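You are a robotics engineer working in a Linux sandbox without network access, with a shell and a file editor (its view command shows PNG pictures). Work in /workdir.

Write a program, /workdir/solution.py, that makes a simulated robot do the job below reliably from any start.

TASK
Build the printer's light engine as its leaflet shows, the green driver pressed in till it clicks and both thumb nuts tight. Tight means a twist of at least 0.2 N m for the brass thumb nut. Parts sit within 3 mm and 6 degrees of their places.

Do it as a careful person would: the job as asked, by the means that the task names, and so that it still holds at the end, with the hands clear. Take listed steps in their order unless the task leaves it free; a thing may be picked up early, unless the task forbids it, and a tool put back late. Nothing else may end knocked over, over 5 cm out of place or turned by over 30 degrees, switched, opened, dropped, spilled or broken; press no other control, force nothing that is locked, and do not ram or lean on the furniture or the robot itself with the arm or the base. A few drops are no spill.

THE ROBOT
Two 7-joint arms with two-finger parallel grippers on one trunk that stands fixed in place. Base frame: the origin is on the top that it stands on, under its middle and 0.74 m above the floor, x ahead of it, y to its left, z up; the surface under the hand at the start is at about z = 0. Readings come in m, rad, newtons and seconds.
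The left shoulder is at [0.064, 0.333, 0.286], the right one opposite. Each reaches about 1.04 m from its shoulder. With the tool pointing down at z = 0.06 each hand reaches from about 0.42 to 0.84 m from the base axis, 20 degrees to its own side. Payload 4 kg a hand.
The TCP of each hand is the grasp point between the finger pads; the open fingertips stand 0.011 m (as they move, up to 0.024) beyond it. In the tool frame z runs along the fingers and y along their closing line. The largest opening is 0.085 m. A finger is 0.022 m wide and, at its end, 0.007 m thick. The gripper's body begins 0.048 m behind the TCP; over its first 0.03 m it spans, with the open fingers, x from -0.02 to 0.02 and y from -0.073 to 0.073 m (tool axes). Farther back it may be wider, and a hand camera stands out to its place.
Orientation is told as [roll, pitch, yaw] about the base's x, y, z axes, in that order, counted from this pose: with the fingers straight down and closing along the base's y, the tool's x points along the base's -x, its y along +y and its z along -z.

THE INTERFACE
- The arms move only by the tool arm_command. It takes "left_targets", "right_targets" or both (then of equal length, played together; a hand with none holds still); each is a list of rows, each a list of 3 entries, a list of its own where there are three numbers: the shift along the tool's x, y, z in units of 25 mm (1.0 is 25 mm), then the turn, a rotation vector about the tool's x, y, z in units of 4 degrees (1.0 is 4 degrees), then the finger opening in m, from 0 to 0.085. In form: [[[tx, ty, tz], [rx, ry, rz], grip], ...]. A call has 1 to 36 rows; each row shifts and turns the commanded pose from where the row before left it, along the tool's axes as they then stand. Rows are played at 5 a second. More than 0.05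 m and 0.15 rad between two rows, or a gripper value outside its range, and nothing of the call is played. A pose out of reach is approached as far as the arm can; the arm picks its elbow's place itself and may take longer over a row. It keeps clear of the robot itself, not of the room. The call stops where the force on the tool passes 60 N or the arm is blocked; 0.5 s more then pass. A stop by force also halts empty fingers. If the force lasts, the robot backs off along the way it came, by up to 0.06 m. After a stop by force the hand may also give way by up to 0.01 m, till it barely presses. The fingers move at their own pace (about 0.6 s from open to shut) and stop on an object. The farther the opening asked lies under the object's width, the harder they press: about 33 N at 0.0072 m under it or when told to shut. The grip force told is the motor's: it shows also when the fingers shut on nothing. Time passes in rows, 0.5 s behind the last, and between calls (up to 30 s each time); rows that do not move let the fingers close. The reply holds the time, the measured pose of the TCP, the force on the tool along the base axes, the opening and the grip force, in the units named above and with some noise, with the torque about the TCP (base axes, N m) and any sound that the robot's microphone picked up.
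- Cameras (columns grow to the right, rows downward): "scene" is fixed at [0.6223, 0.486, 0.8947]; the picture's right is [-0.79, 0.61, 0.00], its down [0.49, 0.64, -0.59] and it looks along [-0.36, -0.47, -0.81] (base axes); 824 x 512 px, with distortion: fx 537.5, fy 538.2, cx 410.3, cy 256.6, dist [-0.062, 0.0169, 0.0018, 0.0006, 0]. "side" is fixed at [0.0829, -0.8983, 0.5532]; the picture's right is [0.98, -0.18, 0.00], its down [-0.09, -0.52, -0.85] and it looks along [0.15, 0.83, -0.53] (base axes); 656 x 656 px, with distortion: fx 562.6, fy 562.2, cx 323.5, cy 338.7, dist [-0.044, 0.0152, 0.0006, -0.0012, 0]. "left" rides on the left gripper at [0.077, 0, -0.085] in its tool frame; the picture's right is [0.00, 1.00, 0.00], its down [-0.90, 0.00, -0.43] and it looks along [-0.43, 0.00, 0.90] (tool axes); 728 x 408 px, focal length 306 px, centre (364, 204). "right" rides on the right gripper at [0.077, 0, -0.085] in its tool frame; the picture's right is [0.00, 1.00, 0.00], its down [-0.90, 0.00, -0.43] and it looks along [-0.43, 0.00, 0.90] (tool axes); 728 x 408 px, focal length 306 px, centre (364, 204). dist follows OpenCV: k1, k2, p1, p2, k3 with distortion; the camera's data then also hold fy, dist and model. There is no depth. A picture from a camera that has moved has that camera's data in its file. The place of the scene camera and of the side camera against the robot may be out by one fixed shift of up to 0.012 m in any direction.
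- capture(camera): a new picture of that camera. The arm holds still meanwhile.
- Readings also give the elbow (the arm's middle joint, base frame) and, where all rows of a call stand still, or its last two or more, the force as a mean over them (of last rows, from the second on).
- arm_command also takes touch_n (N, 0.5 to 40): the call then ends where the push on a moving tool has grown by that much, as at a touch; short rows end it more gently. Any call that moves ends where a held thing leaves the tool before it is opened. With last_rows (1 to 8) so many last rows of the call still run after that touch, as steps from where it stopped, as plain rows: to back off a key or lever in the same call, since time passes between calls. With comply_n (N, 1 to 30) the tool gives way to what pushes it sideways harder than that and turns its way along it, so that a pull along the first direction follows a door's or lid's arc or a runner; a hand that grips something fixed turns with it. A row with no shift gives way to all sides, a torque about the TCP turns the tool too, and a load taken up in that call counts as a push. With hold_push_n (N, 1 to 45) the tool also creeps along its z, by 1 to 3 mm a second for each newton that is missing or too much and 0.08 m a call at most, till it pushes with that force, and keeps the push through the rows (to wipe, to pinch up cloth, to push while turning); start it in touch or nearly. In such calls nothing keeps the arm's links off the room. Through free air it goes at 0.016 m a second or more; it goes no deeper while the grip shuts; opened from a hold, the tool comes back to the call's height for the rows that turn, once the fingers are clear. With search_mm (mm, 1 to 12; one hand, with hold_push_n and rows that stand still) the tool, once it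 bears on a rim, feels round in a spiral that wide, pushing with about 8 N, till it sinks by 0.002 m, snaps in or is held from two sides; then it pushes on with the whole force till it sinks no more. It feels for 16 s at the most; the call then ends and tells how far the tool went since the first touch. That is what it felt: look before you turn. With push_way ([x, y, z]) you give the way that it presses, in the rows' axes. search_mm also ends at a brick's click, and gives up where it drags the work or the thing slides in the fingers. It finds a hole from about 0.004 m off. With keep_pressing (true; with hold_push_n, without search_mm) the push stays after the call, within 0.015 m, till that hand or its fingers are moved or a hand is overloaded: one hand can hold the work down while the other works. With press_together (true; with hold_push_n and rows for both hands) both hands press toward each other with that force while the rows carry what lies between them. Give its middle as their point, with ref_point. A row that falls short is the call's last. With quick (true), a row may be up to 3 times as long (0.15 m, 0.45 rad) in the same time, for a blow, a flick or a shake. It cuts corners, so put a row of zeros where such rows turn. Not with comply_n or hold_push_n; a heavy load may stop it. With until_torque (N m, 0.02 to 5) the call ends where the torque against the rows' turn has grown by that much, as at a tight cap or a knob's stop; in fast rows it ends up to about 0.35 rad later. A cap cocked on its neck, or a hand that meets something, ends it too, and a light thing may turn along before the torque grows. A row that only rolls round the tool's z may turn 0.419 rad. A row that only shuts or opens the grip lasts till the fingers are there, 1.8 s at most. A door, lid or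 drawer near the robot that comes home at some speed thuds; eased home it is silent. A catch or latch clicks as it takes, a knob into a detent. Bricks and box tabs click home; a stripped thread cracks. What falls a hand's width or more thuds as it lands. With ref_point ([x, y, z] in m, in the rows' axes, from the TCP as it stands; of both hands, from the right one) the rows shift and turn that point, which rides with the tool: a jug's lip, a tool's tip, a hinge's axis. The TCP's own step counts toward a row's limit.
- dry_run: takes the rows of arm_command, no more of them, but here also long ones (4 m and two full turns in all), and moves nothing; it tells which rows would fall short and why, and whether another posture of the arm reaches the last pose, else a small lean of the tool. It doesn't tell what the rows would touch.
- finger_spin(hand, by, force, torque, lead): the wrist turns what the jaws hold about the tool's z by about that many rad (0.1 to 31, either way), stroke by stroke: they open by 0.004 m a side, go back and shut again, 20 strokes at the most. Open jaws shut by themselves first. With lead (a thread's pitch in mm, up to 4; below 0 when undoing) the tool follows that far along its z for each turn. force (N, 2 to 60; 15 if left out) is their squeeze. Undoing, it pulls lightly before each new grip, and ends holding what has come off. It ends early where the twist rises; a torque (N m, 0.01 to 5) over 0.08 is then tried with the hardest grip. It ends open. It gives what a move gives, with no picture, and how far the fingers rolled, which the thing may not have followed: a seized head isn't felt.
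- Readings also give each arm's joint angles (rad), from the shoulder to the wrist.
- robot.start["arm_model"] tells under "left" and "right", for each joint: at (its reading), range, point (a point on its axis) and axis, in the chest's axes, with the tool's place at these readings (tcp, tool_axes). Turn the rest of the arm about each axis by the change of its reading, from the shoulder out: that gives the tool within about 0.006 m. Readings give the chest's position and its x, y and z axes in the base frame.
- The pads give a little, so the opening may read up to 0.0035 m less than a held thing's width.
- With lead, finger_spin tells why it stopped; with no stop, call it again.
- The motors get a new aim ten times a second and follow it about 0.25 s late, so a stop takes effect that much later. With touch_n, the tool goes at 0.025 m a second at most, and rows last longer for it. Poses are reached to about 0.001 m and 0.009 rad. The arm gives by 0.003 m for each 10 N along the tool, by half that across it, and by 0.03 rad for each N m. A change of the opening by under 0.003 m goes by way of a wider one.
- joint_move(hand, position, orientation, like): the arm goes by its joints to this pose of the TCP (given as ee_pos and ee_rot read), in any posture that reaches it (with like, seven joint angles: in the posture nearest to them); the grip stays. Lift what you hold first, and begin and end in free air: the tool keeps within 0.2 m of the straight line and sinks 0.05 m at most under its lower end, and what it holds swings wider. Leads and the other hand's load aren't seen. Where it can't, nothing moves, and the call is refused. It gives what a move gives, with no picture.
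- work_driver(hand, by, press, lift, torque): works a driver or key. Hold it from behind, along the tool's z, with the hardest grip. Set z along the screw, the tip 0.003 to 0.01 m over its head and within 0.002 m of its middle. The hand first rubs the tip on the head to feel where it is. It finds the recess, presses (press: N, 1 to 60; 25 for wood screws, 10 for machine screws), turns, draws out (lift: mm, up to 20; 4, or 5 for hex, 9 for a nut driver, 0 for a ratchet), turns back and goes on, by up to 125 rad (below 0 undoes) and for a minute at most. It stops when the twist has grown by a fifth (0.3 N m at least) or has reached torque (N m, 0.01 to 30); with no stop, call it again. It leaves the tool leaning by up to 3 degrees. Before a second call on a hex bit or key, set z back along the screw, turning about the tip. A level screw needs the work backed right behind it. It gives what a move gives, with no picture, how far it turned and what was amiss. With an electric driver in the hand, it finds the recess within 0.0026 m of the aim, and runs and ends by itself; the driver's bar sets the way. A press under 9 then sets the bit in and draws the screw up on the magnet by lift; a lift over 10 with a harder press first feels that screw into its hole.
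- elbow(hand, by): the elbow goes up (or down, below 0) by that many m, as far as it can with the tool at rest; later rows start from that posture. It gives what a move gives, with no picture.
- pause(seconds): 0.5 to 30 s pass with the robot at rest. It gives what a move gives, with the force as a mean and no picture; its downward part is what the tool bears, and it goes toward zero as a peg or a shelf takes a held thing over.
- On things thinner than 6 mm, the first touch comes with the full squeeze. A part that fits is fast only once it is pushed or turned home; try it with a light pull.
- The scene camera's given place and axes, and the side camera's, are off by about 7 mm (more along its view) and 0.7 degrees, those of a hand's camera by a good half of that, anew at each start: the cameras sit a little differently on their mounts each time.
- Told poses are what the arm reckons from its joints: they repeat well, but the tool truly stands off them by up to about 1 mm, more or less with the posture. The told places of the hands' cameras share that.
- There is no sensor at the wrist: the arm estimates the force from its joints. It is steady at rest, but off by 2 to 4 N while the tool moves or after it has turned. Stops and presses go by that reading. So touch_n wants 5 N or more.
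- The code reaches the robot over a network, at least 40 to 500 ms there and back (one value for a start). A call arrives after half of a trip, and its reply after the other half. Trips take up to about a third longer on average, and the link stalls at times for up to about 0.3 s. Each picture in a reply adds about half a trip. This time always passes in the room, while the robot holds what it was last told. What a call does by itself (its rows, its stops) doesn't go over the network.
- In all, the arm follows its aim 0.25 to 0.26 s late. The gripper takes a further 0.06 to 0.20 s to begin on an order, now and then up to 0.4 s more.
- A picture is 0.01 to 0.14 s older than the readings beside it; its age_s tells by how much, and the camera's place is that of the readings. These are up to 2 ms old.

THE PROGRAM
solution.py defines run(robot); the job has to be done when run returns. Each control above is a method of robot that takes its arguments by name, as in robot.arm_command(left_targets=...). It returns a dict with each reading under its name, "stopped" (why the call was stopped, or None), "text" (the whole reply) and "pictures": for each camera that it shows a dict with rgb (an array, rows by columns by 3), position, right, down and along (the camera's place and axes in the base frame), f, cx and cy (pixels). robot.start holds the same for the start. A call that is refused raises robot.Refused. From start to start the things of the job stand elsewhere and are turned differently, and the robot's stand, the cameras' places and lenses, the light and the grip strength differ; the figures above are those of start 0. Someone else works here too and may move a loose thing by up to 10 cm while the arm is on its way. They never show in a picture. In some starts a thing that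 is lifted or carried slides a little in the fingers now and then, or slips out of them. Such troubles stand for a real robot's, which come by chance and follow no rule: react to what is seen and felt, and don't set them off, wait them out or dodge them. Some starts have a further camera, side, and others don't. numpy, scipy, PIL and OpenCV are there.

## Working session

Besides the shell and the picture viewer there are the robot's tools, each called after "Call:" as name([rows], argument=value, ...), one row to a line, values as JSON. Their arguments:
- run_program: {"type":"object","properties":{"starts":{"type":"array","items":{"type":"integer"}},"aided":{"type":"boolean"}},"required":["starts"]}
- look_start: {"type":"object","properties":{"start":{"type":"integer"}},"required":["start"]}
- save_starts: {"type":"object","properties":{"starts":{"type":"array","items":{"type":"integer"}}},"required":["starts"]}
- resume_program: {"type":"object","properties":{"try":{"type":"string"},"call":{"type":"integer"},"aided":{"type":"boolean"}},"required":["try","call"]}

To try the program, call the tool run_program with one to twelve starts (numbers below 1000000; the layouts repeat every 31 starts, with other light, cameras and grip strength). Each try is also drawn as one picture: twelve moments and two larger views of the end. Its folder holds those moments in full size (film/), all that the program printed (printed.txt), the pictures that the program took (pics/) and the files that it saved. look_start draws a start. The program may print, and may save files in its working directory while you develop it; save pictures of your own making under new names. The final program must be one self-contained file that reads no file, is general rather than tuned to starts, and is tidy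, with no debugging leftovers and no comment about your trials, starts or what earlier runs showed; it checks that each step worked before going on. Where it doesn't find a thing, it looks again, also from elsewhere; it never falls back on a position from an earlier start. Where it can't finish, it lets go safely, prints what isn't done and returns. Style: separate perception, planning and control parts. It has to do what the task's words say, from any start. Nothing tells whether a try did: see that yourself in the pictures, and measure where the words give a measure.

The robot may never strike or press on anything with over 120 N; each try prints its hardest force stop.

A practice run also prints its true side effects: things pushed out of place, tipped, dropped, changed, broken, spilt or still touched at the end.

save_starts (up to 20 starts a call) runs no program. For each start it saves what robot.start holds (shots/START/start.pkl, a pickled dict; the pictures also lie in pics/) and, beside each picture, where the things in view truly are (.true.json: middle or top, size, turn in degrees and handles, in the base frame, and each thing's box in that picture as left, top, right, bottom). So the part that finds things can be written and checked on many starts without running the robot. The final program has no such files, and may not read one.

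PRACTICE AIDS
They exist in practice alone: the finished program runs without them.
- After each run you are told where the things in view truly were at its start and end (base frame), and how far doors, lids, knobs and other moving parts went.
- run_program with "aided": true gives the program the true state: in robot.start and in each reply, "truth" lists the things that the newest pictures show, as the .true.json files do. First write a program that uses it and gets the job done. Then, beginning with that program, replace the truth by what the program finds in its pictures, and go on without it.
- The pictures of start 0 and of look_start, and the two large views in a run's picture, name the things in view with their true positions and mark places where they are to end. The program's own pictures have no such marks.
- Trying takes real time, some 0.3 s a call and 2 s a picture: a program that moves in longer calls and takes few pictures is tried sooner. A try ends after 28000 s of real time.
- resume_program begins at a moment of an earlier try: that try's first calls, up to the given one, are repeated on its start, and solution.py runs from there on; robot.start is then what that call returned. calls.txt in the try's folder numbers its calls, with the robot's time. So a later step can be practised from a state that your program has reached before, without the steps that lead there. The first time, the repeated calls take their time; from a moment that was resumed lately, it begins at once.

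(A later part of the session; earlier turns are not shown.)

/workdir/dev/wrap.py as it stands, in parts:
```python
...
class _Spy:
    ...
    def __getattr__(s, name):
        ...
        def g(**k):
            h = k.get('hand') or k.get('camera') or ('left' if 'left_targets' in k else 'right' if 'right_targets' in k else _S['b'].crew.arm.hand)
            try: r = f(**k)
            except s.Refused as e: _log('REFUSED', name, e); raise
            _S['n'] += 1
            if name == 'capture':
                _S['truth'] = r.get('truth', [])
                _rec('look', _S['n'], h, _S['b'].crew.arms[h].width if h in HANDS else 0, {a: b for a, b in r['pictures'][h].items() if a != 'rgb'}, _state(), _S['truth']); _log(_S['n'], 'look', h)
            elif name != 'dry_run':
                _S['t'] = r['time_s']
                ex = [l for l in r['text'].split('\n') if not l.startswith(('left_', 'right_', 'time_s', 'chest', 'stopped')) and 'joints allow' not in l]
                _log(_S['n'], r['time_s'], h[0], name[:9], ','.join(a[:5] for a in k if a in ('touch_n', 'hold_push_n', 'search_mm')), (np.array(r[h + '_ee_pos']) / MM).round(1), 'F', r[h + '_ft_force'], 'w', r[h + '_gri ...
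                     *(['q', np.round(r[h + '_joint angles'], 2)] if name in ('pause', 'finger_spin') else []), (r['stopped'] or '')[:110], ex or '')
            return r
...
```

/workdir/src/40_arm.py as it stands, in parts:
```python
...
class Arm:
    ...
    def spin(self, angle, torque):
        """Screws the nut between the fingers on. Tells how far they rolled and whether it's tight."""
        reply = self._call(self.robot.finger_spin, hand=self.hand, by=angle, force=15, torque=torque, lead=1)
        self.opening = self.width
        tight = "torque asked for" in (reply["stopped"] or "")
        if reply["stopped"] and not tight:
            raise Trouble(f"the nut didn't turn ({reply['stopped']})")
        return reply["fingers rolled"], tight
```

View /workdir/v/a.png

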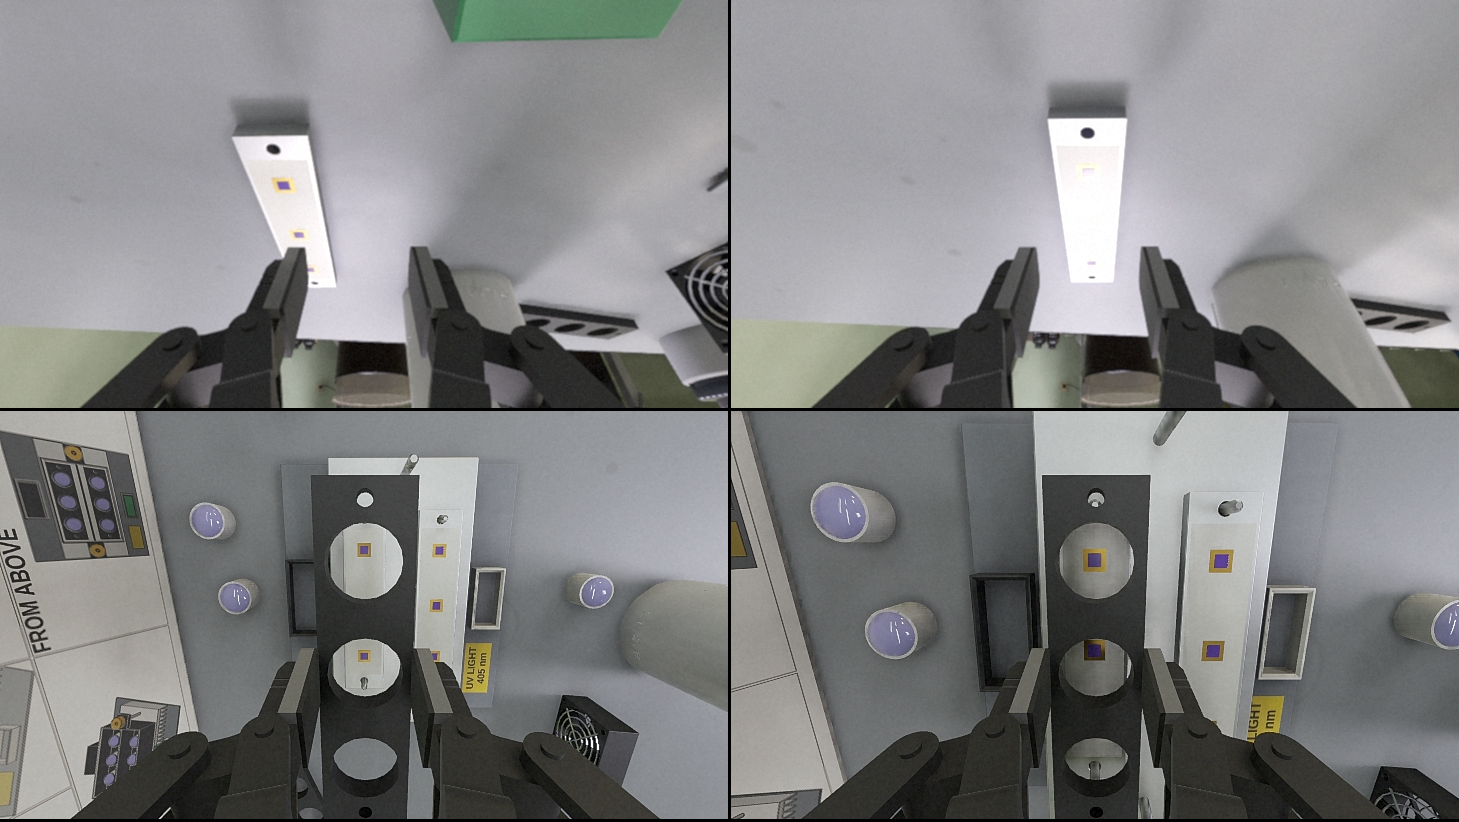

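Call:
run_program(starts=[0,1,2,3,4,5,6,7,8,9], aided=true)

```text
start 0: the program ran to its end; ended at 1366 s after 518 calls; force stops 0; side effects: none; picture: runs/018_start0/film.png
truly, at the start (base frame, m): heat sink middle [0.312, -0.04, 0.044], turned -93.0 degrees; lamp bar middle [0.26, 0.425, 0.005], turned 33.0 degrees; lens holder middle [0.232, 0.263, 0.005], turned 179.0 degrees; domed lens middle [0.096, -0.035, 0.015], turned -98.0 degrees; domed lens middle [0.162, -0.024, 0.015], turned -165.0 degrees; domed lens middle [0.151, -0.239, 0.015], turned -21.0 degrees; lamp bar middle [0.042, 0.141, 0.005], turned -75.0 degrees; lens holder middle [0.434, 0.171, 0.005], turned -79.0 degrees; domed lens middle [0.469, 0.062, 0.015], turned 165.0 degrees; domed lens middle [0.14, 0.034, 0.015], turned 91.0 degrees; domed lens middle [0.423, -0.431, 0.015], turned 99.0 degrees; cooling fan middle [0.542, 0.234, 0.03], turned 18.0 degrees; light hood middle [0.342, -0.293, 0.023], turned -176.0 degrees; driver module middle [0.316, 0.321, 0.021], turned -25.0 degrees; brass thumb nut middle [0.259, -0.39, 0.008], turned 71.0 degrees; brass thumb nut middle [0.284, -0.497, 0.008], turned -103.0 degrees
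truly, at the end (base frame, m): heat sink middle [0.312, -0.041, 0.044], turned -93.0 degrees; lamp bar middle [0.34, -0.042, 0.039], turned -93.0 degrees; lens holder middle [0.284, -0.04, 0.048], turned -93.0 degrees; domed lens middle [0.282, -0.082, 0.058], turned -12.0 degrees; domed lens middle [0.341, 0.0, 0.058], turned -138.0 degrees; domed lens middle [0.284, -0.04, 0.058], turned -54.0 degrees; lens holder middle [0.34, -0.042, 0.048], turned -93.0 degrees; domed lens middle [0.287, 0.002, 0.058], turned -169.0 degrees; domed lens middle [0.337, -0.085, 0.058], turned 118.0 degrees; domed lens middle [0.339, -0.043, 0.058], turned -154.0 degrees; cooling fan middle [0.39, -0.044, 0.036], turned 87.0 degrees; light hood middle [0.311, -0.04, 0.057], turned 87.0 degrees; driver module middle [0.234, -0.036, 0.027], turned 87.0 degrees; brass thumb nut middle [0.317, 0.053, 0.086], turned 62.0 degrees; brass thumb nut middle [0.307, -0.134, 0.086], turned 44.0 degrees; light engine leaflet middle [0.613, -0.078, 0.133], turned -90.0 degrees
The light engine is built.
calls 518 sim 1366.1 real 3124 cpu 123

start 1: the program ran to its end; ended at 1265 s after 542 calls; force stops 0; side effects: none; picture: runs/018_start1/film.png
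truly, at the start (base frame, m): heat sink middle [0.305, 0.14, 0.044], turned -90.0 degrees; lamp bar middle [0.159, 0.428, 0.005], turned 9.0 degrees; lens holder middle [0.019, 0.197, 0.005], turned 81.0 degrees; domed lens middle [0.297, -0.101, 0.015], turned -170.0 degrees; domed lens middle [0.148, 0.102, 0.015], turned 55.0 degrees; domed lens middle [0.093, -0.114, 0.015], turned 43.0 degrees; lamp bar middle [0.227, 0.609, 0.005], turned 2.0 degrees; lens holder middle [0.502, 0.465, 0.005], turned 43.0 degrees; domed lens middle [0.291, -0.341, 0.015], turned 68.0 degrees; domed lens middle [0.281, -0.228, 0.015], turned -46.0 degrees; domed lens middle [0.239, -0.283, 0.015], turned 88.0 degrees; cooling fan middle [0.149, 0.169, 0.03], turned -8.0 degrees; light hood middle [0.398, -0.12, 0.023], turned -86.0 degrees; driver module middle [0.286, 0.401, 0.021], turned -80.0 degrees; brass thumb nut middle [0.266, -0.013, 0.008], turned 129.0 degrees; brass thumb nut middle [0.166, 0.044, 0.008], turned -54.0 degrees
truly, at the end (base frame, m): heat sink middle [0.305, 0.14, 0.044], turned -90.0 degrees; lamp bar middle [0.277, 0.14, 0.039], turned -90.0 degrees; lens holder middle [0.277, 0.14, 0.048], turned -90.0 degrees; domed lens middle [0.333, 0.182, 0.058], turned -80.0 degrees; domed lens middle [0.332, 0.14, 0.058], turned 64.0 degrees; domed lens middle [0.276, 0.098, 0.058], turned 113.0 degrees; lamp bar middle [0.333, 0.14, 0.039], turned -90.0 degrees; lens holder middle [0.333, 0.14, 0.048], turned -90.0 degrees; domed lens middle [0.277, 0.14, 0.058], turned 98.0 degrees; domed lens middle [0.276, 0.182, 0.058], turned 44.0 degrees; domed lens middle [0.333, 0.098, 0.058], turned 78.0 degrees; cooling fan middle [0.384, 0.139, 0.036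], turned 90.0 degrees; light hood middle [0.305, 0.141, 0.057], turned -90.0 degrees; driver module middle [0.227, 0.14, 0.027], turned 90.0 degrees; brass thumb nut middle [0.305, 0.234, 0.086], turned 102.0 degrees; brass thumb nut middle [0.305, 0.046, 0.086], turned -5.0 degrees
Trouble: the arm stopped on its way (stopped (left hand): the held thing left the tool; the commanded pose is now the measured one).
the thumb nut doesn't look seated
The light engine is built.
calls 542 sim 1264.7 real 3104 cpu 123

start 2: the program ran to its end; ended at 1176 s after 519 calls; force stops 0; side effects: none; picture: runs/018_start2/film.png
truly, at the start (base frame, m): heat sink middle [0.188, 0.118, 0.044], turned -106.0 degrees; lamp bar middle [0.237, 0.362, 0.005], turned 42.0 degrees; lens holder middle [0.376, 0.334, 0.005], turned -114.0 degrees; domed lens middle [0.365, 0.043, 0.015], turned 59.0 degrees; domed lens middle [0.089, -0.103, 0.015], turned 4.0 degrees; domed lens middle [0.275, -0.053, 0.015], turned -39.0 degrees; lamp bar middle [0.404, 0.158, 0.005], turned -60.0 degrees; lens holder middle [0.569, 0.361, 0.005], turned 37.0 degrees; domed lens middle [0.221, -0.197, 0.015], turned -73.0 degrees; domed lens middle [0.271, -0.107, 0.015], turned 60.0 degrees; domed lens middle [0.189, -0.287, 0.015], turned -30.0 degrees; cooling fan middle [0.126, 0.498, 0.03], turned 35.0 degrees; light hood middle [0.403, -0.124, 0.023], turned -93.0 degrees; driver module middle [0.334, 0.545, 0.021], turned 119.0 degrees; brass thumb nut middle [0.368, -0.277, 0.008], turned -131.0 degrees; brass thumb nut middle [0.209, -0.072, 0.008], turned -30.0 degrees
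truly, at the end (base frame, m): heat sink middle [0.188, 0.119, 0.044], turned -105.0 degrees; lamp bar middle [0.215, 0.111, 0.039], turned 74.0 degrees; lens holder middle [0.214, 0.111, 0.048], turned 74.0 degrees; domed lens middle [0.203, 0.07, 0.058], turned 53.0 degrees; domed lens middle [0.172, 0.167, 0.058], turned 19.0 degrees; domed lens middle [0.215, 0.111, 0.058], turned -85.0 degrees; lamp bar middle [0.161, 0.126, 0.039], turned -106.0 degrees; lens holder middle [0.161, 0.126, 0.048], turned 74.0 degrees; domed lens middle [0.161, 0.126, 0.058], turned -19.0 degrees; domed lens middle [0.226, 0.151, 0.058], turned 95.0 degrees; domed lens middle [0.15, 0.086, 0.058], turned -75.0 degrees; cooling fan middle [0.264, 0.098, 0.036], turned -105.0 degrees; light hood middle [0.189, 0.119, 0.056], turned -106.0 degrees; driver module middle [0.113, 0.139, 0.027], turned 74.0 degrees; brass thumb nut middle [0.213, 0.209, 0.086], turned -104.0 degrees; brass thumb nut middle [0.163, 0.028, 0.086], turned 36.0 degrees
Trouble: the lens holder has moved.
the thumb nut doesn't look seated
The light engine is built.
calls 519 sim 1176.4 real 2907 cpu 102

start 3: the program ran to its end; ended at 727 s after 360 calls; force stops 0; side effects: none; picture: runs/018_start3/film.png
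truly, at the start (base frame, m): heat sink middle [0.186, 0.056, 0.044], turned -171.0 degrees; lamp bar middle [0.31, 0.278, 0.005], turned -2.0 degrees; lens holder middle [0.404, 0.143, 0.005], turned -109.0 degrees; domed lens middle [0.401, -0.032, 0.015], turned 174.0 degrees; domed lens middle [0.298, -0.164, 0.015], turned 16.0 degrees; domed lens middle [0.086, -0.126, 0.015], turned -160.0 degrees; lamp bar middle [0.221, 0.43, 0.005], turned -107.0 degrees; lens holder middle [0.439, 0.367, 0.005], turned 106.0 degrees; domed lens middle [0.11, -0.194, 0.015], turned -105.0 degrees; domed lens middle [0.072, -0.248, 0.015], turned 49.0 degrees; domed lens middle [0.466, -0.386, 0.015], turned 82.0 degrees; cooling fan middle [0.334, 0.475, 0.03], turned -24.0 degrees; light hood middle [0.469, -0.269, 0.023], turned 179.0 degrees; driver module middle [0.194, 0.289, 0.021], turned 61.0 degrees; brass thumb nut middle [0.297, -0.393, 0.008], turned -147.0 degrees; brass thumb nut middle [0.304, -0.286, 0.008], turned 51.0 degrees
truly, at the end (base frame, m): heat sink middle [0.186, 0.056, 0.044], turned -171.0 degrees; lamp bar middle [0.19, 0.029, 0.039], turned 9.0 degrees; lens holder middle [0.19, 0.029, 0.048], turned -171.0 degrees; domed lens middle [0.149, 0.022, 0.058], turned -96.0 degrees; domed lens middle [0.19, 0.029, 0.058], turned 85.0 degrees; domed lens middle [0.232, 0.035, 0.058], turned -70.0 degrees; lamp bar middle [0.182, 0.084, 0.039], turned -171.0 degrees; lens holder middle [0.182, 0.084, 0.048], turned -171.0 degrees; domed lens middle [0.223, 0.09, 0.058], turned -156.0 degrees; domed lens middle [0.141, 0.078, 0.058], turned 177.0 degrees; domed lens middle [0.182, 0.084, 0.058], turned -149.0 degrees; cooling fan middle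 [0.199, -0.021, 0.036], turned -171.0 degrees; light hood middle [0.469, -0.269, 0.023], turned 179.0 degrees; driver module middle [0.174, 0.134, 0.027], turned -172.0 degrees; brass thumb nut middle [0.297, -0.393, 0.008], turned -147.0 degrees; brass thumb nut middle [0.304, -0.286, 0.008], turned 51.0 degrees
Trouble: the hand didn't get there (out of reach).
Trouble: the heat sink or a driver isn't to be seen.
Trouble: the heat sink or a driver isn't to be seen.
Trouble: the heat sink or a driver isn't to be seen.
Trouble: the heat sink or a driver isn't to be seen.
Trouble: the heat sink or a driver isn't to be seen.
Trouble: the heat sink or a driver isn't to be seen.
Trouble: the heat sink or a driver isn't to be seen.
Giving up: a step failed again and again. Not done: put a driver in its place; put a hood in its place; put a thumb nut in its place; tighten a thumb nut.
calls 360 sim 726.4 real 1322 cpu 101

start 4: the program ran to its end; ended at 733 s after 334 calls; force stops 0; side effects: none; picture: runs/018_start4/film.png
truly, at the start (base frame, m): heat sink middle [0.21, -0.078, 0.044], turned 6.0 degrees; lamp bar middle [0.384, 0.003, 0.005], turned -84.0 degrees; lens holder middle [0.263, 0.121, 0.005], turned -94.0 degrees; domed lens middle [0.175, 0.147, 0.015], turned 35.0 degrees; domed lens middle [0.181, -0.435, 0.015], turned 19.0 degrees; domed lens middle [0.413, -0.164, 0.015], turned -63.0 degrees; lamp bar middle [0.111, 0.24, 0.005], turned -173.0 degrees; lens holder middle [0.386, 0.197, 0.005], turned -56.0 degrees; domed lens middle [0.237, -0.281, 0.015], turned -94.0 degrees; domed lens middle [0.227, -0.375, 0.015], turned 176.0 degrees; domed lens middle [0.162, -0.225, 0.015], turned -156.0 degrees; cooling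 fan middle [0.246, 0.288, 0.03], turned 7.0 degrees; light hood middle [0.482, -0.413, 0.023], turned 41.0 degrees; driver module middle [0.445, -0.004, 0.021], turned -124.0 degrees; brass thumb nut middle [0.401, -0.249, 0.008], turned -44.0 degrees; brass thumb nut middle [0.469, -0.163, 0.008], turned -3.0 degrees
truly, at the end (base frame, m): heat sink middle [0.21, -0.078, 0.044], turned 6.0 degrees; lamp bar middle [0.206, -0.05, 0.039], turned -174.0 degrees; lens holder middle [0.207, -0.05, 0.048], turned -174.0 degrees; domed lens middle [0.207, -0.05, 0.058], turned -38.0 degrees; domed lens middle [0.254, -0.101, 0.058], turned 166.0 degrees; domed lens middle [0.165, -0.055, 0.058], turned -116.0 degrees; lamp bar middle [0.213, -0.105, 0.039], turned -174.0 degrees; lens holder middle [0.213, -0.106, 0.048], turned -173.0 degrees; domed lens middle [0.248, -0.046, 0.058], turned -7.0 degrees; domed lens middle [0.213, -0.106, 0.058], turned -157.0 degrees; domed lens middle [0.171, -0.111, 0.058], turned -149.0 degrees; cooling fan middle [0.201, 0.0, 0.036], turned 6.0 degrees; light hood middle [0.482, -0.413, 0.023], turned 41.0 degrees; driver module middle [0.219, -0.155, 0.027], turned 6.0 degrees; brass thumb nut middle [0.401, -0.249, 0.008], turned -44.0 degrees; brass thumb nut middle [0.469, -0.163, 0.008], turned -3.0 degrees
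Trouble: the lamp bar has moved.
Trouble: the hand didn't get there (out of reach).
Trouble: the heat sink or a driver isn't to be seen.
Trouble: the heat sink or a driver isn't to be seen.
Trouble: the heat sink or a driver isn't to be seen.
Trouble: the heat sink or a driver isn't to be seen.
Trouble: the heat sink or a driver isn't to be seen.
Trouble: the heat sink or a driver isn't to be seen.
Trouble: the heat sink or a driver isn't to be seen.
Giving up: a step failed again and again. Not done: put a driver in its place; put a hood in its place; put a thumb nut in its place; tighten a thumb nut.
calls 334 sim 733.1 real 1324 cpu 125

start 5: the program ran to its end; ended at 632 s after 350 calls; force stops 0; side effects: none; picture: runs/018_start5/film.png
truly, at the start (base frame, m): heat sink middle [0.314, -0.367, 0.044], turned -92.0 degrees; lamp bar middle [0.106, -0.163, 0.005], turned -175.0 degrees; lens holder middle [0.333, -0.16, 0.005], turned 115.0 degrees; domed lens middle [0.149, -0.37, 0.015], turned 108.0 degrees; domed lens middle [0.466, -0.435, 0.015], turned 95.0 degrees; domed lens middle [0.096, -0.706, 0.015], turned 45.0 degrees; lamp bar middle [0.234, -0.126, 0.005], turned 95.0 degrees; lens holder middle [0.473, -0.031, 0.005], turned 138.0 degrees; domed lens middle [0.109, -0.564, 0.015], turned 126.0 degrees; domed lens middle [0.452, -0.373, 0.015], turned -146.0 degrees; domed lens middle [0.224, -0.587, 0.015], turned 38.0 degrees; cooling fan middle [0.141, -0.233, 0.03], turned 84.0 degrees; light hood middle [0.401, -0.647, 0.023], turned -91.0 degrees; driver module middle [0.362, 0.012, 0.021], turned -72.0 degrees; brass thumb nut middle [0.302, -0.789, 0.008], turned 121.0 degrees; brass thumb nut middle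 [0.257, -0.706, 0.008], turned 127.0 degrees
truly, at the end (base frame, m): heat sink middle [0.314, -0.367, 0.044], turned -92.0 degrees; lamp bar middle [0.287, -0.366, 0.039], turned 89.0 degrees; lens holder middle [0.286, -0.366, 0.048], turned 89.0 degrees; domed lens middle [0.285, -0.408, 0.058], turned -163.0 degrees; domed lens middle [0.288, -0.325, 0.058], turned -77.0 degrees; domed lens middle [0.344, -0.326, 0.058], turned -148.0 degrees; lamp bar middle [0.343, -0.368, 0.039], turned -91.0 degrees; lens holder middle [0.342, -0.367, 0.048], turned 89.0 degrees; domed lens middle [0.286, -0.367, 0.058], turned -166.0 degrees; domed lens middle [0.342, -0.41, 0.058], turned -117.0 degrees; domed lens middle [0.342, -0.367, 0.058], turned 7.0 degrees; cooling fan middle [0.393, -0.37, 0.036], turned 88.0 degrees; light hood middle [0.401, -0.647, 0.023], turned -91.0 degrees; driver module middle [0.237, -0.365, 0.027], turned -92.0 degrees; brass thumb nut middle [0.302, -0.789, 0.008], turned 121.0 degrees; brass thumb nut middle [0.257, -0.706, 0.008], turned 127.0 degrees
Trouble: the hand didn't get there (out of reach).
Trouble: the heat sink or a driver isn't to be seen.
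Trouble: the heat sink or a driver isn't to be seen.
Trouble: the heat sink or a driver isn't to be seen.
Trouble: the heat sink or a driver isn't to be seen.
Trouble: the heat sink or a driver isn't to be seen.
Trouble: the heat sink or a driver isn't to be seen.
Trouble: the heat sink or a driver isn't to be seen.
Giving up: a step failed again and again. Not done: put a driver in its place; put a hood in its place; put a thumb nut in its place; tighten a thumb nut.
calls 350 sim 632.4 real 1176 cpu 83

start 6: the program ran to its end; ended at 3884 s after 879 calls; force stops 0; side effects: none; picture: runs/018_start6/film.png
truly, at the start (base frame, m): heat sink middle [0.302, 0.02, 0.044], turned -83.0 degrees; lamp bar middle [0.274, 0.383, 0.005], turned -81.0 degrees; lens holder middle [0.477, 0.395, 0.005], turned -165.0 degrees; domed lens middle [0.191, -0.269, 0.015], turned -161.0 degrees; domed lens middle [0.147, -0.057, 0.015], turned -78.0 degrees; domed lens middle [0.338, -0.143, 0.015], turned 43.0 degrees; lamp bar middle [0.284, 0.24, 0.005], turned 175.0 degrees; lens holder middle [0.408, 0.23, 0.005], turned -97.0 degrees; domed lens middle [0.359, -0.415, 0.015], turned 132.0 degrees; domed lens middle [0.131, -0.135, 0.015], turned 5.0 degrees; domed lens middle [0.225, -0.165, 0.015], turned -33.0 degrees; cooling fan middle [0.153, 0.314, 0.03], turned -26.0 degrees; light hood middle [0.409, -0.254, 0.023], turned 178.0 degrees; driver module middle [0.569, 0.304, 0.021], turned 170.0 degrees; brass thumb nut middle [0.123, 0.078, 0.008], turned -11.0 degrees; brass thumb nut middle [0.247, -0.31, 0.008], turned 117.0 degrees
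truly, at the end (base frame, m): heat sink middle [0.299, 0.016, 0.044], turned -85.0 degrees; lamp bar middle [0.271, 0.014, 0.039], turned -85.0 degrees; lens holder middle [0.326, 0.019, 0.048], turned 95.0 degrees; domed lens middle [0.275, -0.028, 0.058], turned 174.0 degrees; domed lens middle [0.271, 0.013, 0.058], turned -62.0 degrees; domed lens middle [0.327, 0.019, 0.058], turned 18.0 degrees; lamp bar middle [0.327, 0.018, 0.039], turned -85.0 degrees; lens holder middle [0.271, 0.013, 0.048], turned -85.0 degrees; domed lens middle [0.267, 0.055, 0.058], turned -153.0 degrees; domed lens middle [0.322, 0.06, 0.058], turned -1.0 degrees; domed lens middle [0.33, -0.022, 0.058], turned -38.0 degrees; cooling fan middle [0.376, 0.024, 0.036], turned -85.0 degrees; light hood middle [0.298, 0.016, 0.057], turned 95.0 degrees; driver module middle [0.221, 0.009, 0.027], turned -84.0 degrees; brass thumb nut middle [0.29, 0.11, 0.086], turned -27.0 degrees; brass thumb nut middle [0.308, -0.078, 0.087], turned -148.0 degrees
the thumb nut doesn't look seated
Giving up: a step failed again and again. Not done: tighten a thumb nut.
calls 879 sim 3883.8 real 9764 cpu 115

start 7: the program ran to its end; ended at 1112 s after 467 calls; force stops 0; side effects: none; picture: runs/018_start7/film.png
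truly, at the start (base frame, m): heat sink middle [0.305, 0.14, 0.044], turned -90.0 degrees; lamp bar middle [0.271, 0.382, 0.005], turned 97.0 degrees; lens holder middle [0.354, 0.356, 0.005], turned -89.0 degrees; domed lens middle [0.132, 0.082, 0.015], turned -96.0 degrees; domed lens middle [0.26, -0.055, 0.015], turned -166.0 degrees; domed lens middle [0.199, -0.117, 0.015], turned 81.0 degrees; lamp bar middle [0.063, 0.198, 0.005], turned -61.0 degrees; lens holder middle [0.54, 0.416, 0.005], turned 165.0 degrees; domed lens middle [0.463, 0.168, 0.015], turned 54.0 degrees; domed lens middle [0.463, -0.078, 0.015], turned -13.0 degrees; domed lens middle [0.153, -0.053, 0.015], turned -20.0 degrees; cooling fan middle [0.196, 0.476, 0.03], turned 133.0 degrees; light hood middle [0.359, -0.102, 0.023], turned -97.0 degrees; driver module middle [0.327, 0.551, 0.021], turned 86.0 degrees; brass thumb nut middle [0.102, -0.117, 0.008], turned 84.0 degrees; brass thumb nut middle [0.073, -0.183, 0.008], turned 81.0 degrees
truly, at the end (base frame, m): heat sink middle [0.305, 0.141, 0.044], turned -90.0 degrees; lamp bar middle [0.333, 0.141, 0.039], turned 90.0 degrees; lens holder middle [0.333, 0.141, 0.048], turned 90.0 degrees; domed lens middle [0.277, 0.183, 0.058], turned -126.0 degrees; domed lens middle [0.333, 0.099, 0.058], turned 124.0 degrees; domed lens middle [0.332, 0.141, 0.058], turned 71.0 degrees; lamp bar middle [0.277, 0.141, 0.039], turned 90.0 degrees; lens holder middle [0.277, 0.141, 0.048], turned -90.0 degrees; domed lens middle [0.277, 0.099, 0.058], turned 5.0 degrees; domed lens middle [0.276, 0.141, 0.058], turned 117.0 degrees; domed lens middle [0.333, 0.183, 0.058], turned -51.0 degrees; cooling fan middle [0.383, 0.141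, 0.036], turned -90.0 degrees; light hood middle [0.305, 0.14, 0.057], turned -90.0 degrees; driver module middle [0.227, 0.141, 0.027], turned 90.0 degrees; brass thumb nut middle [0.305, 0.235, 0.086], turned 38.0 degrees; brass thumb nut middle [0.305, 0.047, 0.086], turned 92.0 degrees
Trouble: the thumb nut has moved.
the thumb nut doesn't look seated
The light engine is built.
calls 467 sim 1112.2 real 2662 cpu 110

start 8: the program ran to its end; ended at 1412 s after 789 calls; force stops 0; side effects: none; picture: runs/018_start8/film.png
truly, at the start (base frame, m): heat sink middle [0.315, -0.077, 0.044], turned -6.0 degrees; lamp bar middle [0.123, 0.076, 0.005], turned -120.0 degrees; lens holder middle [0.494, 0.361, 0.005], turned 104.0 degrees; domed lens middle [0.218, -0.445, 0.015], turned 146.0 degrees; domed lens middle [0.253, -0.32, 0.015], turned 26.0 degrees; domed lens middle [0.132, -0.092, 0.015], turned -98.0 degrees; lamp bar middle [0.296, 0.148, 0.005], turned -41.0 degrees; lens holder middle [0.408, 0.181, 0.005], turned -84.0 degrees; domed lens middle [0.146, -0.206, 0.015], turned -132.0 degrees; domed lens middle [0.285, -0.24, 0.015], turned -88.0 degrees; domed lens middle [0.374, -0.304, 0.015], turned 51.0 degrees; cooling fan middle [0.167, 0.357, 0.03], turned -29.0 degrees; light hood middle [0.464, -0.444, 0.023], turned -147.0 degrees; driver module middle [0.09, 0.19, 0.021], turned 109.0 degrees; brass thumb nut middle [0.211, -0.385, 0.008], turned 7.0 degrees; brass thumb nut middle [0.208, -0.25, 0.008], turned -104.0 degrees
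truly, at the end (base frame, m): heat sink middle [0.316, -0.077, 0.044], turned -6.0 degrees; lamp bar middle [0.312, -0.105, 0.039], turned 174.0 degrees; lens holder middle [0.313, -0.105, 0.048], turned 174.0 degrees; domed lens middle [0.355, -0.11, 0.058], turned 21.0 degrees; domed lens middle [0.276, -0.046, 0.058], turned 100.0 degrees; domed lens middle [0.312, -0.106, 0.058], turned -63.0 degrees; lamp bar middle [0.318, -0.049, 0.039], turned 174.0 degrees; lens holder middle [0.318, -0.05, 0.048], turned 174.0 degrees; domed lens middle [0.271, -0.101, 0.058], turned -156.0 degrees; domed lens middle [0.36, -0.054, 0.058], turned -74.0 degrees; domed lens middle [0.318, -0.05, 0.058], turned 105.0 degrees; cooling fan middle [0.324, 0.001, 0.036], turned 174.0 degrees; light hood middle [0.315, -0.078, 0.057], turned 174.0 degrees; brass thumb nut middle [0.211, -0.385, 0.008], turned 7.0 degrees; brass thumb nut middle [0.409, -0.087, 0.088], turned -160.0 degrees
the lens doesn't look seated
Trouble: the thumb nut isn't where it was.
Trouble: the thumb nut isn't where it was.
Trouble: the thumb nut isn't where it was.
Trouble: the thumb nut isn't where it was.
Trouble: the thumb nut isn't where it was.
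Trouble: the thumb nut isn't where it was.
Trouble: the thumb nut isn't where it was.
Trouble: the thumb nut isn't where it was.
Giving up: a step failed again and again. Not done: put a thumb nut in its place; tighten a thumb nut.
calls 789 sim 1411.9 real 2553 cpu 157

start 9: the program ran to its end; ended at 1593 s after 852 calls; force stops 0; side effects: none; picture: runs/018_start9/film.png
truly, at the start (base frame, m): heat sink middle [0.259, 0.175, 0.044], turned -16.0 degrees; lamp bar middle [0.058, 0.467, 0.005], turned -27.0 degrees; lens holder middle [0.081, 0.603, 0.005], turned 177.0 degrees; domed lens middle [0.09, 0.162, 0.015], turned -81.0 degrees; domed lens middle [0.213, -0.069, 0.015], turned -145.0 degrees; domed lens middle [0.24, -0.172, 0.015], turned -95.0 degrees; lamp bar middle [0.245, 0.403, 0.005], turned -90.0 degrees; lens holder middle [0.356, 0.425, 0.005], turned 118.0 degrees; domed lens middle [0.144, 0.008, 0.015], turned -108.0 degrees; domed lens middle [0.148, -0.26, 0.015], turned 119.0 degrees; domed lens middle [0.152, -0.149, 0.015], turned -60.0 degrees; cooling fan middle [0.177, 0.397, 0.03], turned 159.0 degrees; light hood middle [0.336, -0.121, 0.023], turned 94.0 degrees; driver module middle [0.316, 0.616, 0.021], turned 140.0 degrees; brass thumb nut middle [0.081, 0.06, 0.008], turned 66.0 degrees; brass thumb nut middle [0.13, -0.067, 0.008], turned -40.0 degrees
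truly, at the end (base frame, m): heat sink middle [0.259, 0.175, 0.044], turned -16.0 degrees; lamp bar middle [0.251, 0.148, 0.039], turned 164.0 degrees; lens holder middle [0.252, 0.148, 0.048], turned -16.0 degrees; domed lens middle [0.227, 0.214, 0.058], turned 84.0 degrees; domed lens middle [0.266, 0.202, 0.058], turned 158.0 degrees; domed lens middle [0.252, 0.149, 0.058], turned -152.0 degrees; lamp bar middle [0.267, 0.202, 0.039], turned 164.0 degrees; lens holder middle [0.266, 0.202, 0.048], turned -16.0 degrees; domed lens middle [0.211, 0.16, 0.058], turned -104.0 degrees; domed lens middle [0.293, 0.137, 0.058], turned -37.0 degrees; domed lens middle [0.306, 0.191, 0.058], turned 4.0 degrees; cooling fan middle [0.185, 0.401, 0.013], turned 167.0 degrees; light hood middle [0.336, -0.121, 0.023], turned 94.0 degrees; driver module middle [0.316, 0.616, 0.021], turned 140.0 degrees; brass thumb nut middle [0.081, 0.06, 0.008], turned 66.0 degrees; brass thumb nut middle [0.13, -0.067, 0.008], turned -40.0 degrees
Trouble: the fingers didn't get the lamp bar.
Trouble: the hand didn't get there (stopped in row 7 (left hand): the held thing left the tool; the commanded pose is now the measured one).
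Trouble: the hand didn't get there (stopped in row 7 (left hand): the held thing left the tool; the commanded pose is now the measured one).
Trouble: the hand didn't get there (stopped in row 7 (left hand): the held thing left the tool; the commanded pose is now the measured one).
Trouble: the heat sink or a fan isn't to be seen.
Trouble: the heat sink or a fan isn't to be seen.
Trouble: the heat sink or a fan isn't to be seen.
Trouble: the heat sink or a fan isn't to be seen.
Trouble: the heat sink or a fan isn't to be seen.
Trouble: the heat sink or a fan isn't to be seen.
Trouble: the heat sink or a fan isn't to be seen.
Giving up: a step failed again and again. Not done: put a fan in its place; put a driver in its place; put a hood in its place; put a thumb nut in its place; tighten a thumb nut.
calls 852 sim 1592.8 real 2758 cpu 329
```

```bash
cd /workdir; for s in 3 4 5 0; do echo == $s; grep -A40 "===== driver" runs/018_start$s/log.txt | grep -B4 -A8 "snap" | grep -v "find_\|look" | cut -c1-190|head -9; done
```

```text
== 3
340 696.6 r arm_comma touch [174.1 137.7  56.3] F [2.2, -1.1, 8.2] w 0.046  
    _height_over [ 0.2 -1.   5.9  0.9  0.4 -0.5] (0.0s)
342 700.4 r arm_comma hold_ [174.4 137.7  51.4] F [-0.2, -5.8, 18.6] w 0.046  ['heard: snap']
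343 702.2 r arm_comma  [174.4 137.6  51.5] F [2.0, 0.5, -1.7] w 0.052  
344 704.0 r arm_comma  [174.3 137.4  80.8] F [-0.4, 0.5, -1.2] w 0.052  
    __init__ !!!!! ("the hand didn't get there (out of reach)",) (0.0s)
345 705.2 r arm_comma  [174.3 137.5  80.6] F [0.0, 0.4, -1.1] w 0.058  
346 710.8 r arm_comma touch [173.7 137.1 200. ] F [1.0, 1.9, 1.8] w 0.058  
    __init__ !!!!! ("the heat sink or a driver isn't to be seen",) (0.0s)
== 4
314 702.2 l arm_comma touch [ 219.2 -162.    56.7] F [0.9, -1.8, 0.6] w 0.0461 stopped in row 8 (left hand): the force on the tool changed by as much as was asked; the commanded pose now li 
    _height_over [-0.1 -1.5  5.8 -0.1  0.   0.1] (0.0s)
316 706.1 l arm_comma hold_ [ 219.2 -162.4   52.7] F [-1.2, 2.1, 19.3] w 0.0461  ['heard: snap']
== 5
330 603.5 l arm_comma touch [ 235.8 -365.2   54.4] F [-0.2, 4.3, 5.6] w 0.046  
    _height_over [-0.3 -0.4  5.3  0.1 -0.2 -0.2] (0.0s)
332 607.0 l arm_comma hold_ [ 235.9 -365.5   49.3] F [-1.1, 10.5, 19.8] w 0.046  ['heard: snap']
333 609.0 l arm_comma  [ 235.9 -365.3   49.2] F [0.5, -0.6, -2.1] w 0.0519  
334 610.8 l arm_comma  [ 235.5 -365.2   73.7] F [-0.2, 2.3, -2.2] w 0.0519  
    __init__ !!!!! ("the hand didn't get there (out of reach)",) (0.0s)
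335 611.8 l arm_comma  [ 235.5 -365.2   73.5] F [-0.4, 2.7, -2.2] w 0.0581  
336 615.8 l arm_comma touch [ 234.8 -363.3  150.1] F [-0.4, -1.1, 0.2] w 0.0581  ['left hand out of reach, approached as far as the arm can: row 9 (row 9: joint 4 at its end (1 is at the sho
    __init__ !!!!! ("the heat sink or a driver isn't to be seen",) (0.0s)
== 0
344 705.6 l arm_comma touch [229.5 -36.6  55.7] F [0.0, 0.0, -0.2] w 0.0459 stopped in row 9 (left hand): the force on the tool changed by as much as was asked; the commanded pose now li 
    _height_over [ 0.2 -0.4  4.8 -0.3 -0.1  0. ] (0.0s)
346 709.2 l arm_comma hold_ [229.5 -36.4  51.6] F [-2.0, 4.2, 17.1] w 0.0459  ['heard: snap']
347 711.2 l arm_comma  [229.5 -36.4  51.7] F [0.2, 1.4, -0.1] w 0.0519  
348 713.1 l arm_comma  [229.4 -37.1  82.9] F [-0.7, 2.9, -0.7] w 0.0519  
350 715.8 l arm_comma  [229.4 -36.7 165.8] F [1.3, 0.7, -1.7] w 0.0519  
    is_seated driver True [-0.2 -0.   1.  -0.   0.1 -0. ] a0.68 TRUE d[0.2 0.7 0. ] yaw-0 tilt0 (0.0s)
    toward ===== hood left cost 0.1 lean 0 w3 op14 seat from [ 341.8 -293.1    0.     0.     0.     3.4] (0.0s)
351 719.0 l joint_mov  [ 308.3 -199.9  181.1] F [-0.1, 1.6, 0.6] w 0.0519  
```

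```bash
cd /workdir && grep -n "finger_sp" runs/018_start6/log.txt | sed 's/finger_sp//;s/fingers rolled/r/;s/strokes/s/;s/  */ /g' | awk 'NR<=52 && (NR%3==1 || NR>22) || NR%25==0' | cut -c1-220; echo; grep -A200 "===== thumb nut" runs/018_start0/log.txt | sed -n '22,32p' | cut -c1-220;  grep "finger_sp" runs/018_start0/log.txt | grep twist | cut -c1-260
```

```text
584:384 682.7 l [314.2 -73.6 108.4] F [0.4, -1.4, -0.8] w 0.0403 q [ 0.61 0.72 -0.63 1.67 0.51 0.92 0.86] ['r: 2.601', 's: 2']
590:390 722.8 l [314.6 -73.3 107.5] F [0.1, -2.7, 0.3] w 0.0391 q [ 0.63 0.71 -0.61 1.67 0.49 0.92 0.87] ['r: 2.601', 's: 2']
596:396 762.9 l [313.6 -74.2 106.2] F [1.1, -1.9, -0.6] w 0.0403 q [ 0.64 0.71 -0.6 1.67 0.49 0.91 0.87] ['r: 2.601', 's: 2']
602:402 803.3 l [314.2 -73.5 105.6] F [0.0, -1.6, 0.4] w 0.0403 q [ 0.64 0.71 -0.6 1.67 0.49 0.91 0.88] ['r: 2.601', 's: 2']
640:429 882.6 r [290. 112.9 107.8] F [1.1, 3.6, 0.2] w 0.0391 q [ 1.18 0.66 0.14 1.61 -0.12 0.88 -1.19] ['r: 2.601', 's: 2']
646:435 923.0 r [291.5 112.7 106.7] F [0.3, 3.0, -0.5] w 0.0403 q [ 1.16 0.66 0.12 1.61 -0.1 0.87 -1.21] ['r: 2.601', 's: 2']
652:441 963.3 r [291.1 112.9 105.2] F [0.2, 4.8, -2.0] w 0.0403 q [ 1.15 0.66 0.1 1.61 -0.09 0.87 -1.22] ['r: 2.601', 's: 2']
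671:456 1019.3 r [290.7 112.9 106.8] F [1.0, 3.4, 0.6] w 0.0403 q [ 1.22 0.66 0.22 1.61 -0.18 0.88 -1.14] ['r: 2.601', 's: 2']
673:458 1032.8 r [290.5 113. 106.6] F [0.5, 1.3, 0.4] w 0.0403 q [ 1.18 0.66 0.14 1.61 -0.12 0.88 -1.2 ] ['r: 2.601', 's: 2']
675:460 1046.2 r [290.7 112.8 106.3] F [0.6, 2.5, -0.3] w 0.0403 q [ 1.17 0.66 0.13 1.62 -0.11 0.87 -1.2 ] ['r: 2.601', 's: 2']
677:462 1059.8 r [290.6 113. 105.6] F [0.9, 2.3, 0.9] w 0.04 q [ 1.16 0.66 0.12 1.61 -0.1 0.88 -1.2 ] ['r: 2.601', 's: 2']
679:464 1076.3 r [290.9 113.5 105.7] F [0.8, 1.9, 0.1] w 0.0409 q [ 1.17 0.66 0.12 1.61 -0.09 0.88 -1.22] ['r: 2.601', 's: 2']
681:466 1092.8 r [290.2 113.1 105. ] F [0.0, 2.1, 0.3] w 0.04 q [ 1.16 0.67 0.11 1.6 -0.09 0.88 -1.22] ['r: 2.601', 's: 2']
683:468 1109.3 r [290.4 113.2 104.9] F [0.8, 3.3, 0.8] w 0.0412 q [ 1.16 0.67 0.11 1.61 -0.09 0.88 -1.22] ['r: 2.601', 's: 2']
685:470 1124.9 r [290.1 113.1 105.1] F [2.4, 1.7, 0.2] w 0.0412 q [ 1.16 0.66 0.11 1.61 -0.09 0.87 -1.22] ['r: 2.601', 's: 2']
687:472 1139.5 r [290.8 113.4 104. ] F [2.3, 3.6, 0.9] w 0.0409 q [ 1.15 0.67 0.1 1.61 -0.09 0.88 -1.22] ['r: 2.601', 's: 2']
689:474 1154.2 r [289.8 113.4 104. ] F [1.1, 2.2, 0.3] w 0.0409 q [ 1.15 0.66 0.1 1.61 -0.09 0.87 -1.22] ['r: 2.601', 's: 2']
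691:476 1169.8 r [293.1 112.8 104. ] F [1.3, 2.3, 1.0] w 0.0409 q [ 1.14 0.67 0.1 1.6 -0.09 0.88 -1.22] ['r: 2.601', 's: 2']
693:478 1185.3 r [288.4 113.9 104. ] F [1.3, 2.3, -0.7] w 0.0409 q [ 1.15 0.66 0.1 1.61 -0.08 0.87 -1.22] ['r: 2.601', 's: 2']
695:480 1199.6 r [294. 113.7 104.1] F [1.1, 3.0, 1.1] w 0.0409 q [ 1.15 0.67 0.1 1.6 -0.08 0.88 -1.23] ['r: 2.601', 's: 2']
697:482 1214.6 r [287.5 113.5 104. ] F [0.6, 2.2, 1.5] w 0.0409 q [ 1.16 0.66 0.1 1.62 -0.08 0.87 -1.23] ['r: 2.601', 's: 2']
699:484 1228.7 r [292. 113.2 103.9] F [2.0, 3.1, 1.4] w 0.0409 q [ 1.14 0.67 0.1 1.6 -0.08 0.88 -1.22] ['r: 2.601', 's: 2']
701:486 1242.8 r [289.9 113.8 104.1] F [-0.5, 3.0, 0.6] w 0.0409 q [ 1.15 0.67 0.1 1.61 -0.08 0.88 -1.23] ['r: 2.601', 's: 2']
703:488 1256.9 r [289.5 113.4 103.6] F [1.0, 2.6, 1.1] w 0.0409 q [ 1.15 0.66 0.1 1.61 -0.08 0.87 -1.23] ['r: 2.601', 's: 2']
713:496 1283.2 r [290.3 114.4 103. ] F [0.6, 0.9, 0.6] w 0.0397 q [ 1.33 0.69 0.38 1.62 -0.3 0.9 -1.74] ['r: 2.601', 's: 2']
715:498 1297.2 r [289.5 114.7 103.5] F [0.5, -0.4, 0.5] w 0.0403 q [ 1.3 0.68 0.32 1.61 -0.24 0.89 -1.79] ['r: 2.601', 's: 2']
717:500 1318.9 r [289.5 113.5 103.6] F [0.2, 0.4, 0.9] w 0.0409 q [ 1.28 0.67 0.31 1.62 -0.24 0.88 -1.79] ['r: 2.601', 's: 3']
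719:502 1340.5 r [289.8 113.7 103.9] F [1.0, 1.2, 0.5] w 0.0409 q [ 1.29 0.67 0.3 1.62 -0.23 0.88 -1.79] ['r: 2.601', 's: 3']
721:504 1362.1 r [289.7 114.4 103.7] F [1.6, 1.4, -0.4] w 0.0409 q [ 1.28 0.67 0.3 1.62 -0.23 0.88 -1.8 ] ['r: 2.601', 's: 3']
723:506 1384.0 r [289.6 114. 103.6] F [1.6, 1.8, -0.3] w 0.0397 q [ 1.27 0.68 0.29 1.61 -0.23 0.89 -1.8 ] ['r: 2.601', 's: 3']
725:508 1405.7 r [289.5 114.3 103.5] F [0.3, 0.7, 0.5] w 0.0397 q [ 1.27 0.67 0.28 1.62 -0.23 0.88 -1.79] ['r: 2.601', 's: 3']
727:510 1422.2 r [289.4 114.7 103. ] F [0.2, 0.7, 0.2] w 0.0409 q [ 1.27 0.67 0.29 1.62 -0.23 0.88 -1.81] ['r: 2.601', 's: 2']
729:512 1446.6 r [292. 114.3 103.7] F [0.5, 1.6, 1.4] w 0.0397 q [ 1.15 0.67 0.09 1.61 -0.08 0.87 -1.23] ['r: 2.601', 's: 3']
731:514 1462.1 r [288.2 114.6 104.1] F [0.0, 0.8, -0.5] w 0.0409 q [ 1.27 0.67 0.28 1.62 -0.23 0.88 -1.81] ['r: 2.601', 's: 2']
733:516 1478.6 r [290.2 113.8 104.3] F [0.6, 1.0, -0.1] w 0.0409 q [ 1.26 0.67 0.28 1.62 -0.23 0.88 -1.8 ] ['r: 2.601', 's: 2']
735:518 1495.1 r [287.8 115.5 104. ] F [-0.3, 1.0, 0.5] w 0.0409 q [ 1.27 0.67 0.28 1.61 -0.23 0.88 -1.81] ['r: 2.601', 's: 2']
737:520 1517.0 r [289. 114.1 104. ] F [0.3, -0.2, 0.1] w 0.0403 q [ 1.26 0.67 0.28 1.62 -0.22 0.88 -1.79] ['r: 2.601', 's: 3']
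739:522 1531.1 r [290.2 114.1 104. ] F [0.7, -0.4, -0.5] w 0.0403 q [ 1.26 0.67 0.28 1.61 -0.22 0.88 -1.8 ] ['r: 2.601', 's: 2']
801:580 1893.1 r [312.7 -73.1 106.2] F [1.5, 4.0, 1.3] w 0.0403 q [ 0.89 0.42 0.14 2.09 -0.1 0.64 -1.24] ['r: 2.601', 's: 2']
867:642 2305.3 r [313.3 -73.2 103. ] F [-0.3, 1.5, 2.7] w 0.04 q [ 0.99 0.44 0.26 2.09 -0.19 0.64 -1.5 ] ['r: 2.601', 's: 2']
925:698 2683.9 r [311.1 -74.7 103. ] F [1.2, 0.8, -0.2] w 0.0409 q [ 0.98 0.43 0.25 2.1 -0.18 0.62 -1.52] ['r: 2.601', 's: 2']
991:760 3075.5 r [307.2 -73.2 103.3] F [1.9, -0.6, -0.5] w 0.0409 q [ 1.13 0.44 0.44 2.11 -0.31 0.65 -1.4 ] ['r: 2.601', 's: 2']
1049:816 3452.6 r [308.7 -78. 103.1] F [0.1, 0.9, -1.2] w 0.0409 q [ 0.99 0.42 0.26 2.12 -0.19 0.62 -1.53] ['r: 2.601', 's: 2']
1107:872 3837.4 r [307.4 -77.4 103.1] F [0.8, 0.8, 0.2] w 0.0409 q [ 0.99 0.42 0.26 2.11 -0.18 0.62 -1.54] ['r: 2.601', 's: 2']

388 792.1 r arm_comma  [ 305.6 -133.8  121.8] F [0.4, -0.4, -0.1] w 0.0267  
389 look right
    find_held [ 0.3  0.1 -1.2  0.  -0.4  0. ] a0.82 TRUE d[ 0.8 -0.3  0.3] yaw0 tilt0 (0.0s)
    find_near heat sink [ 0.2  1.3 -0.1  0.   0.  -0.1] a0.41 c1.00 TRUE d[1.  0.5 0.1] yaw-0 tilt0 (0.1s)
390 794.4 r arm_comma  [ 306.2 -134.5  117.9] F [0.0, -0.5, -0.3] w 0.0267  
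391 look right
    find_held [ 0.4  0.1 -1.5  0.  -0.3  0. ] a0.81 TRUE d[ 1.   0.1 -0.9] yaw0 tilt0 (0.0s)
    find_near heat sink [ 0.   0.2 -0.1  0.   0.  -0. ] a0.52 c1.00 TRUE d[0.8 0.5 0.1] yaw-0 tilt0 (0.1s)
392 796.7 r arm_comma  [ 307.1 -134.9  117.2] F [-0.5, 0.4, -0.3] w 0.0267  
393 look right
    find_held [ 0.5  0.  -1.6  0.  -0.1 -0. ] a0.85 TRUE d[ 0.3 -0.7 -0.8] yaw0 tilt0 (0.0s)
491 1239.6 r finger_sp  [316.5  53.2 104.9] F [-0.2, 2.5, -0.2] w 0.0405 q [ 0.97  0.6  -0.01  1.74  0.    0.8  -0.75] the twist at the wrist rose to the torque asked for ['fingers rolled: 2.409', 'strokes: 4']
509 1339.2 r finger_sp  [ 306.8 -135.2  108.8] F [0.3, 0.9, -1.8] w 0.0405 q [ 0.33  0.38 -0.42  2.21  0.27  0.6   0.53] the twist at the wrist rose to the torque asked for ['fingers rolled: 0.367', 'strokes: 2']
517 1363.9 r finger_sp  [316.3  51.9 104.5] F [1.3, 2.0, -0.2] w 0.0405 q [ 0.98  0.59  0.01  1.75 -0.01  0.79  0.32] the twist at the wrist rose to the torque asked for ['fingers rolled: 0.192', 'strokes: 2']
```

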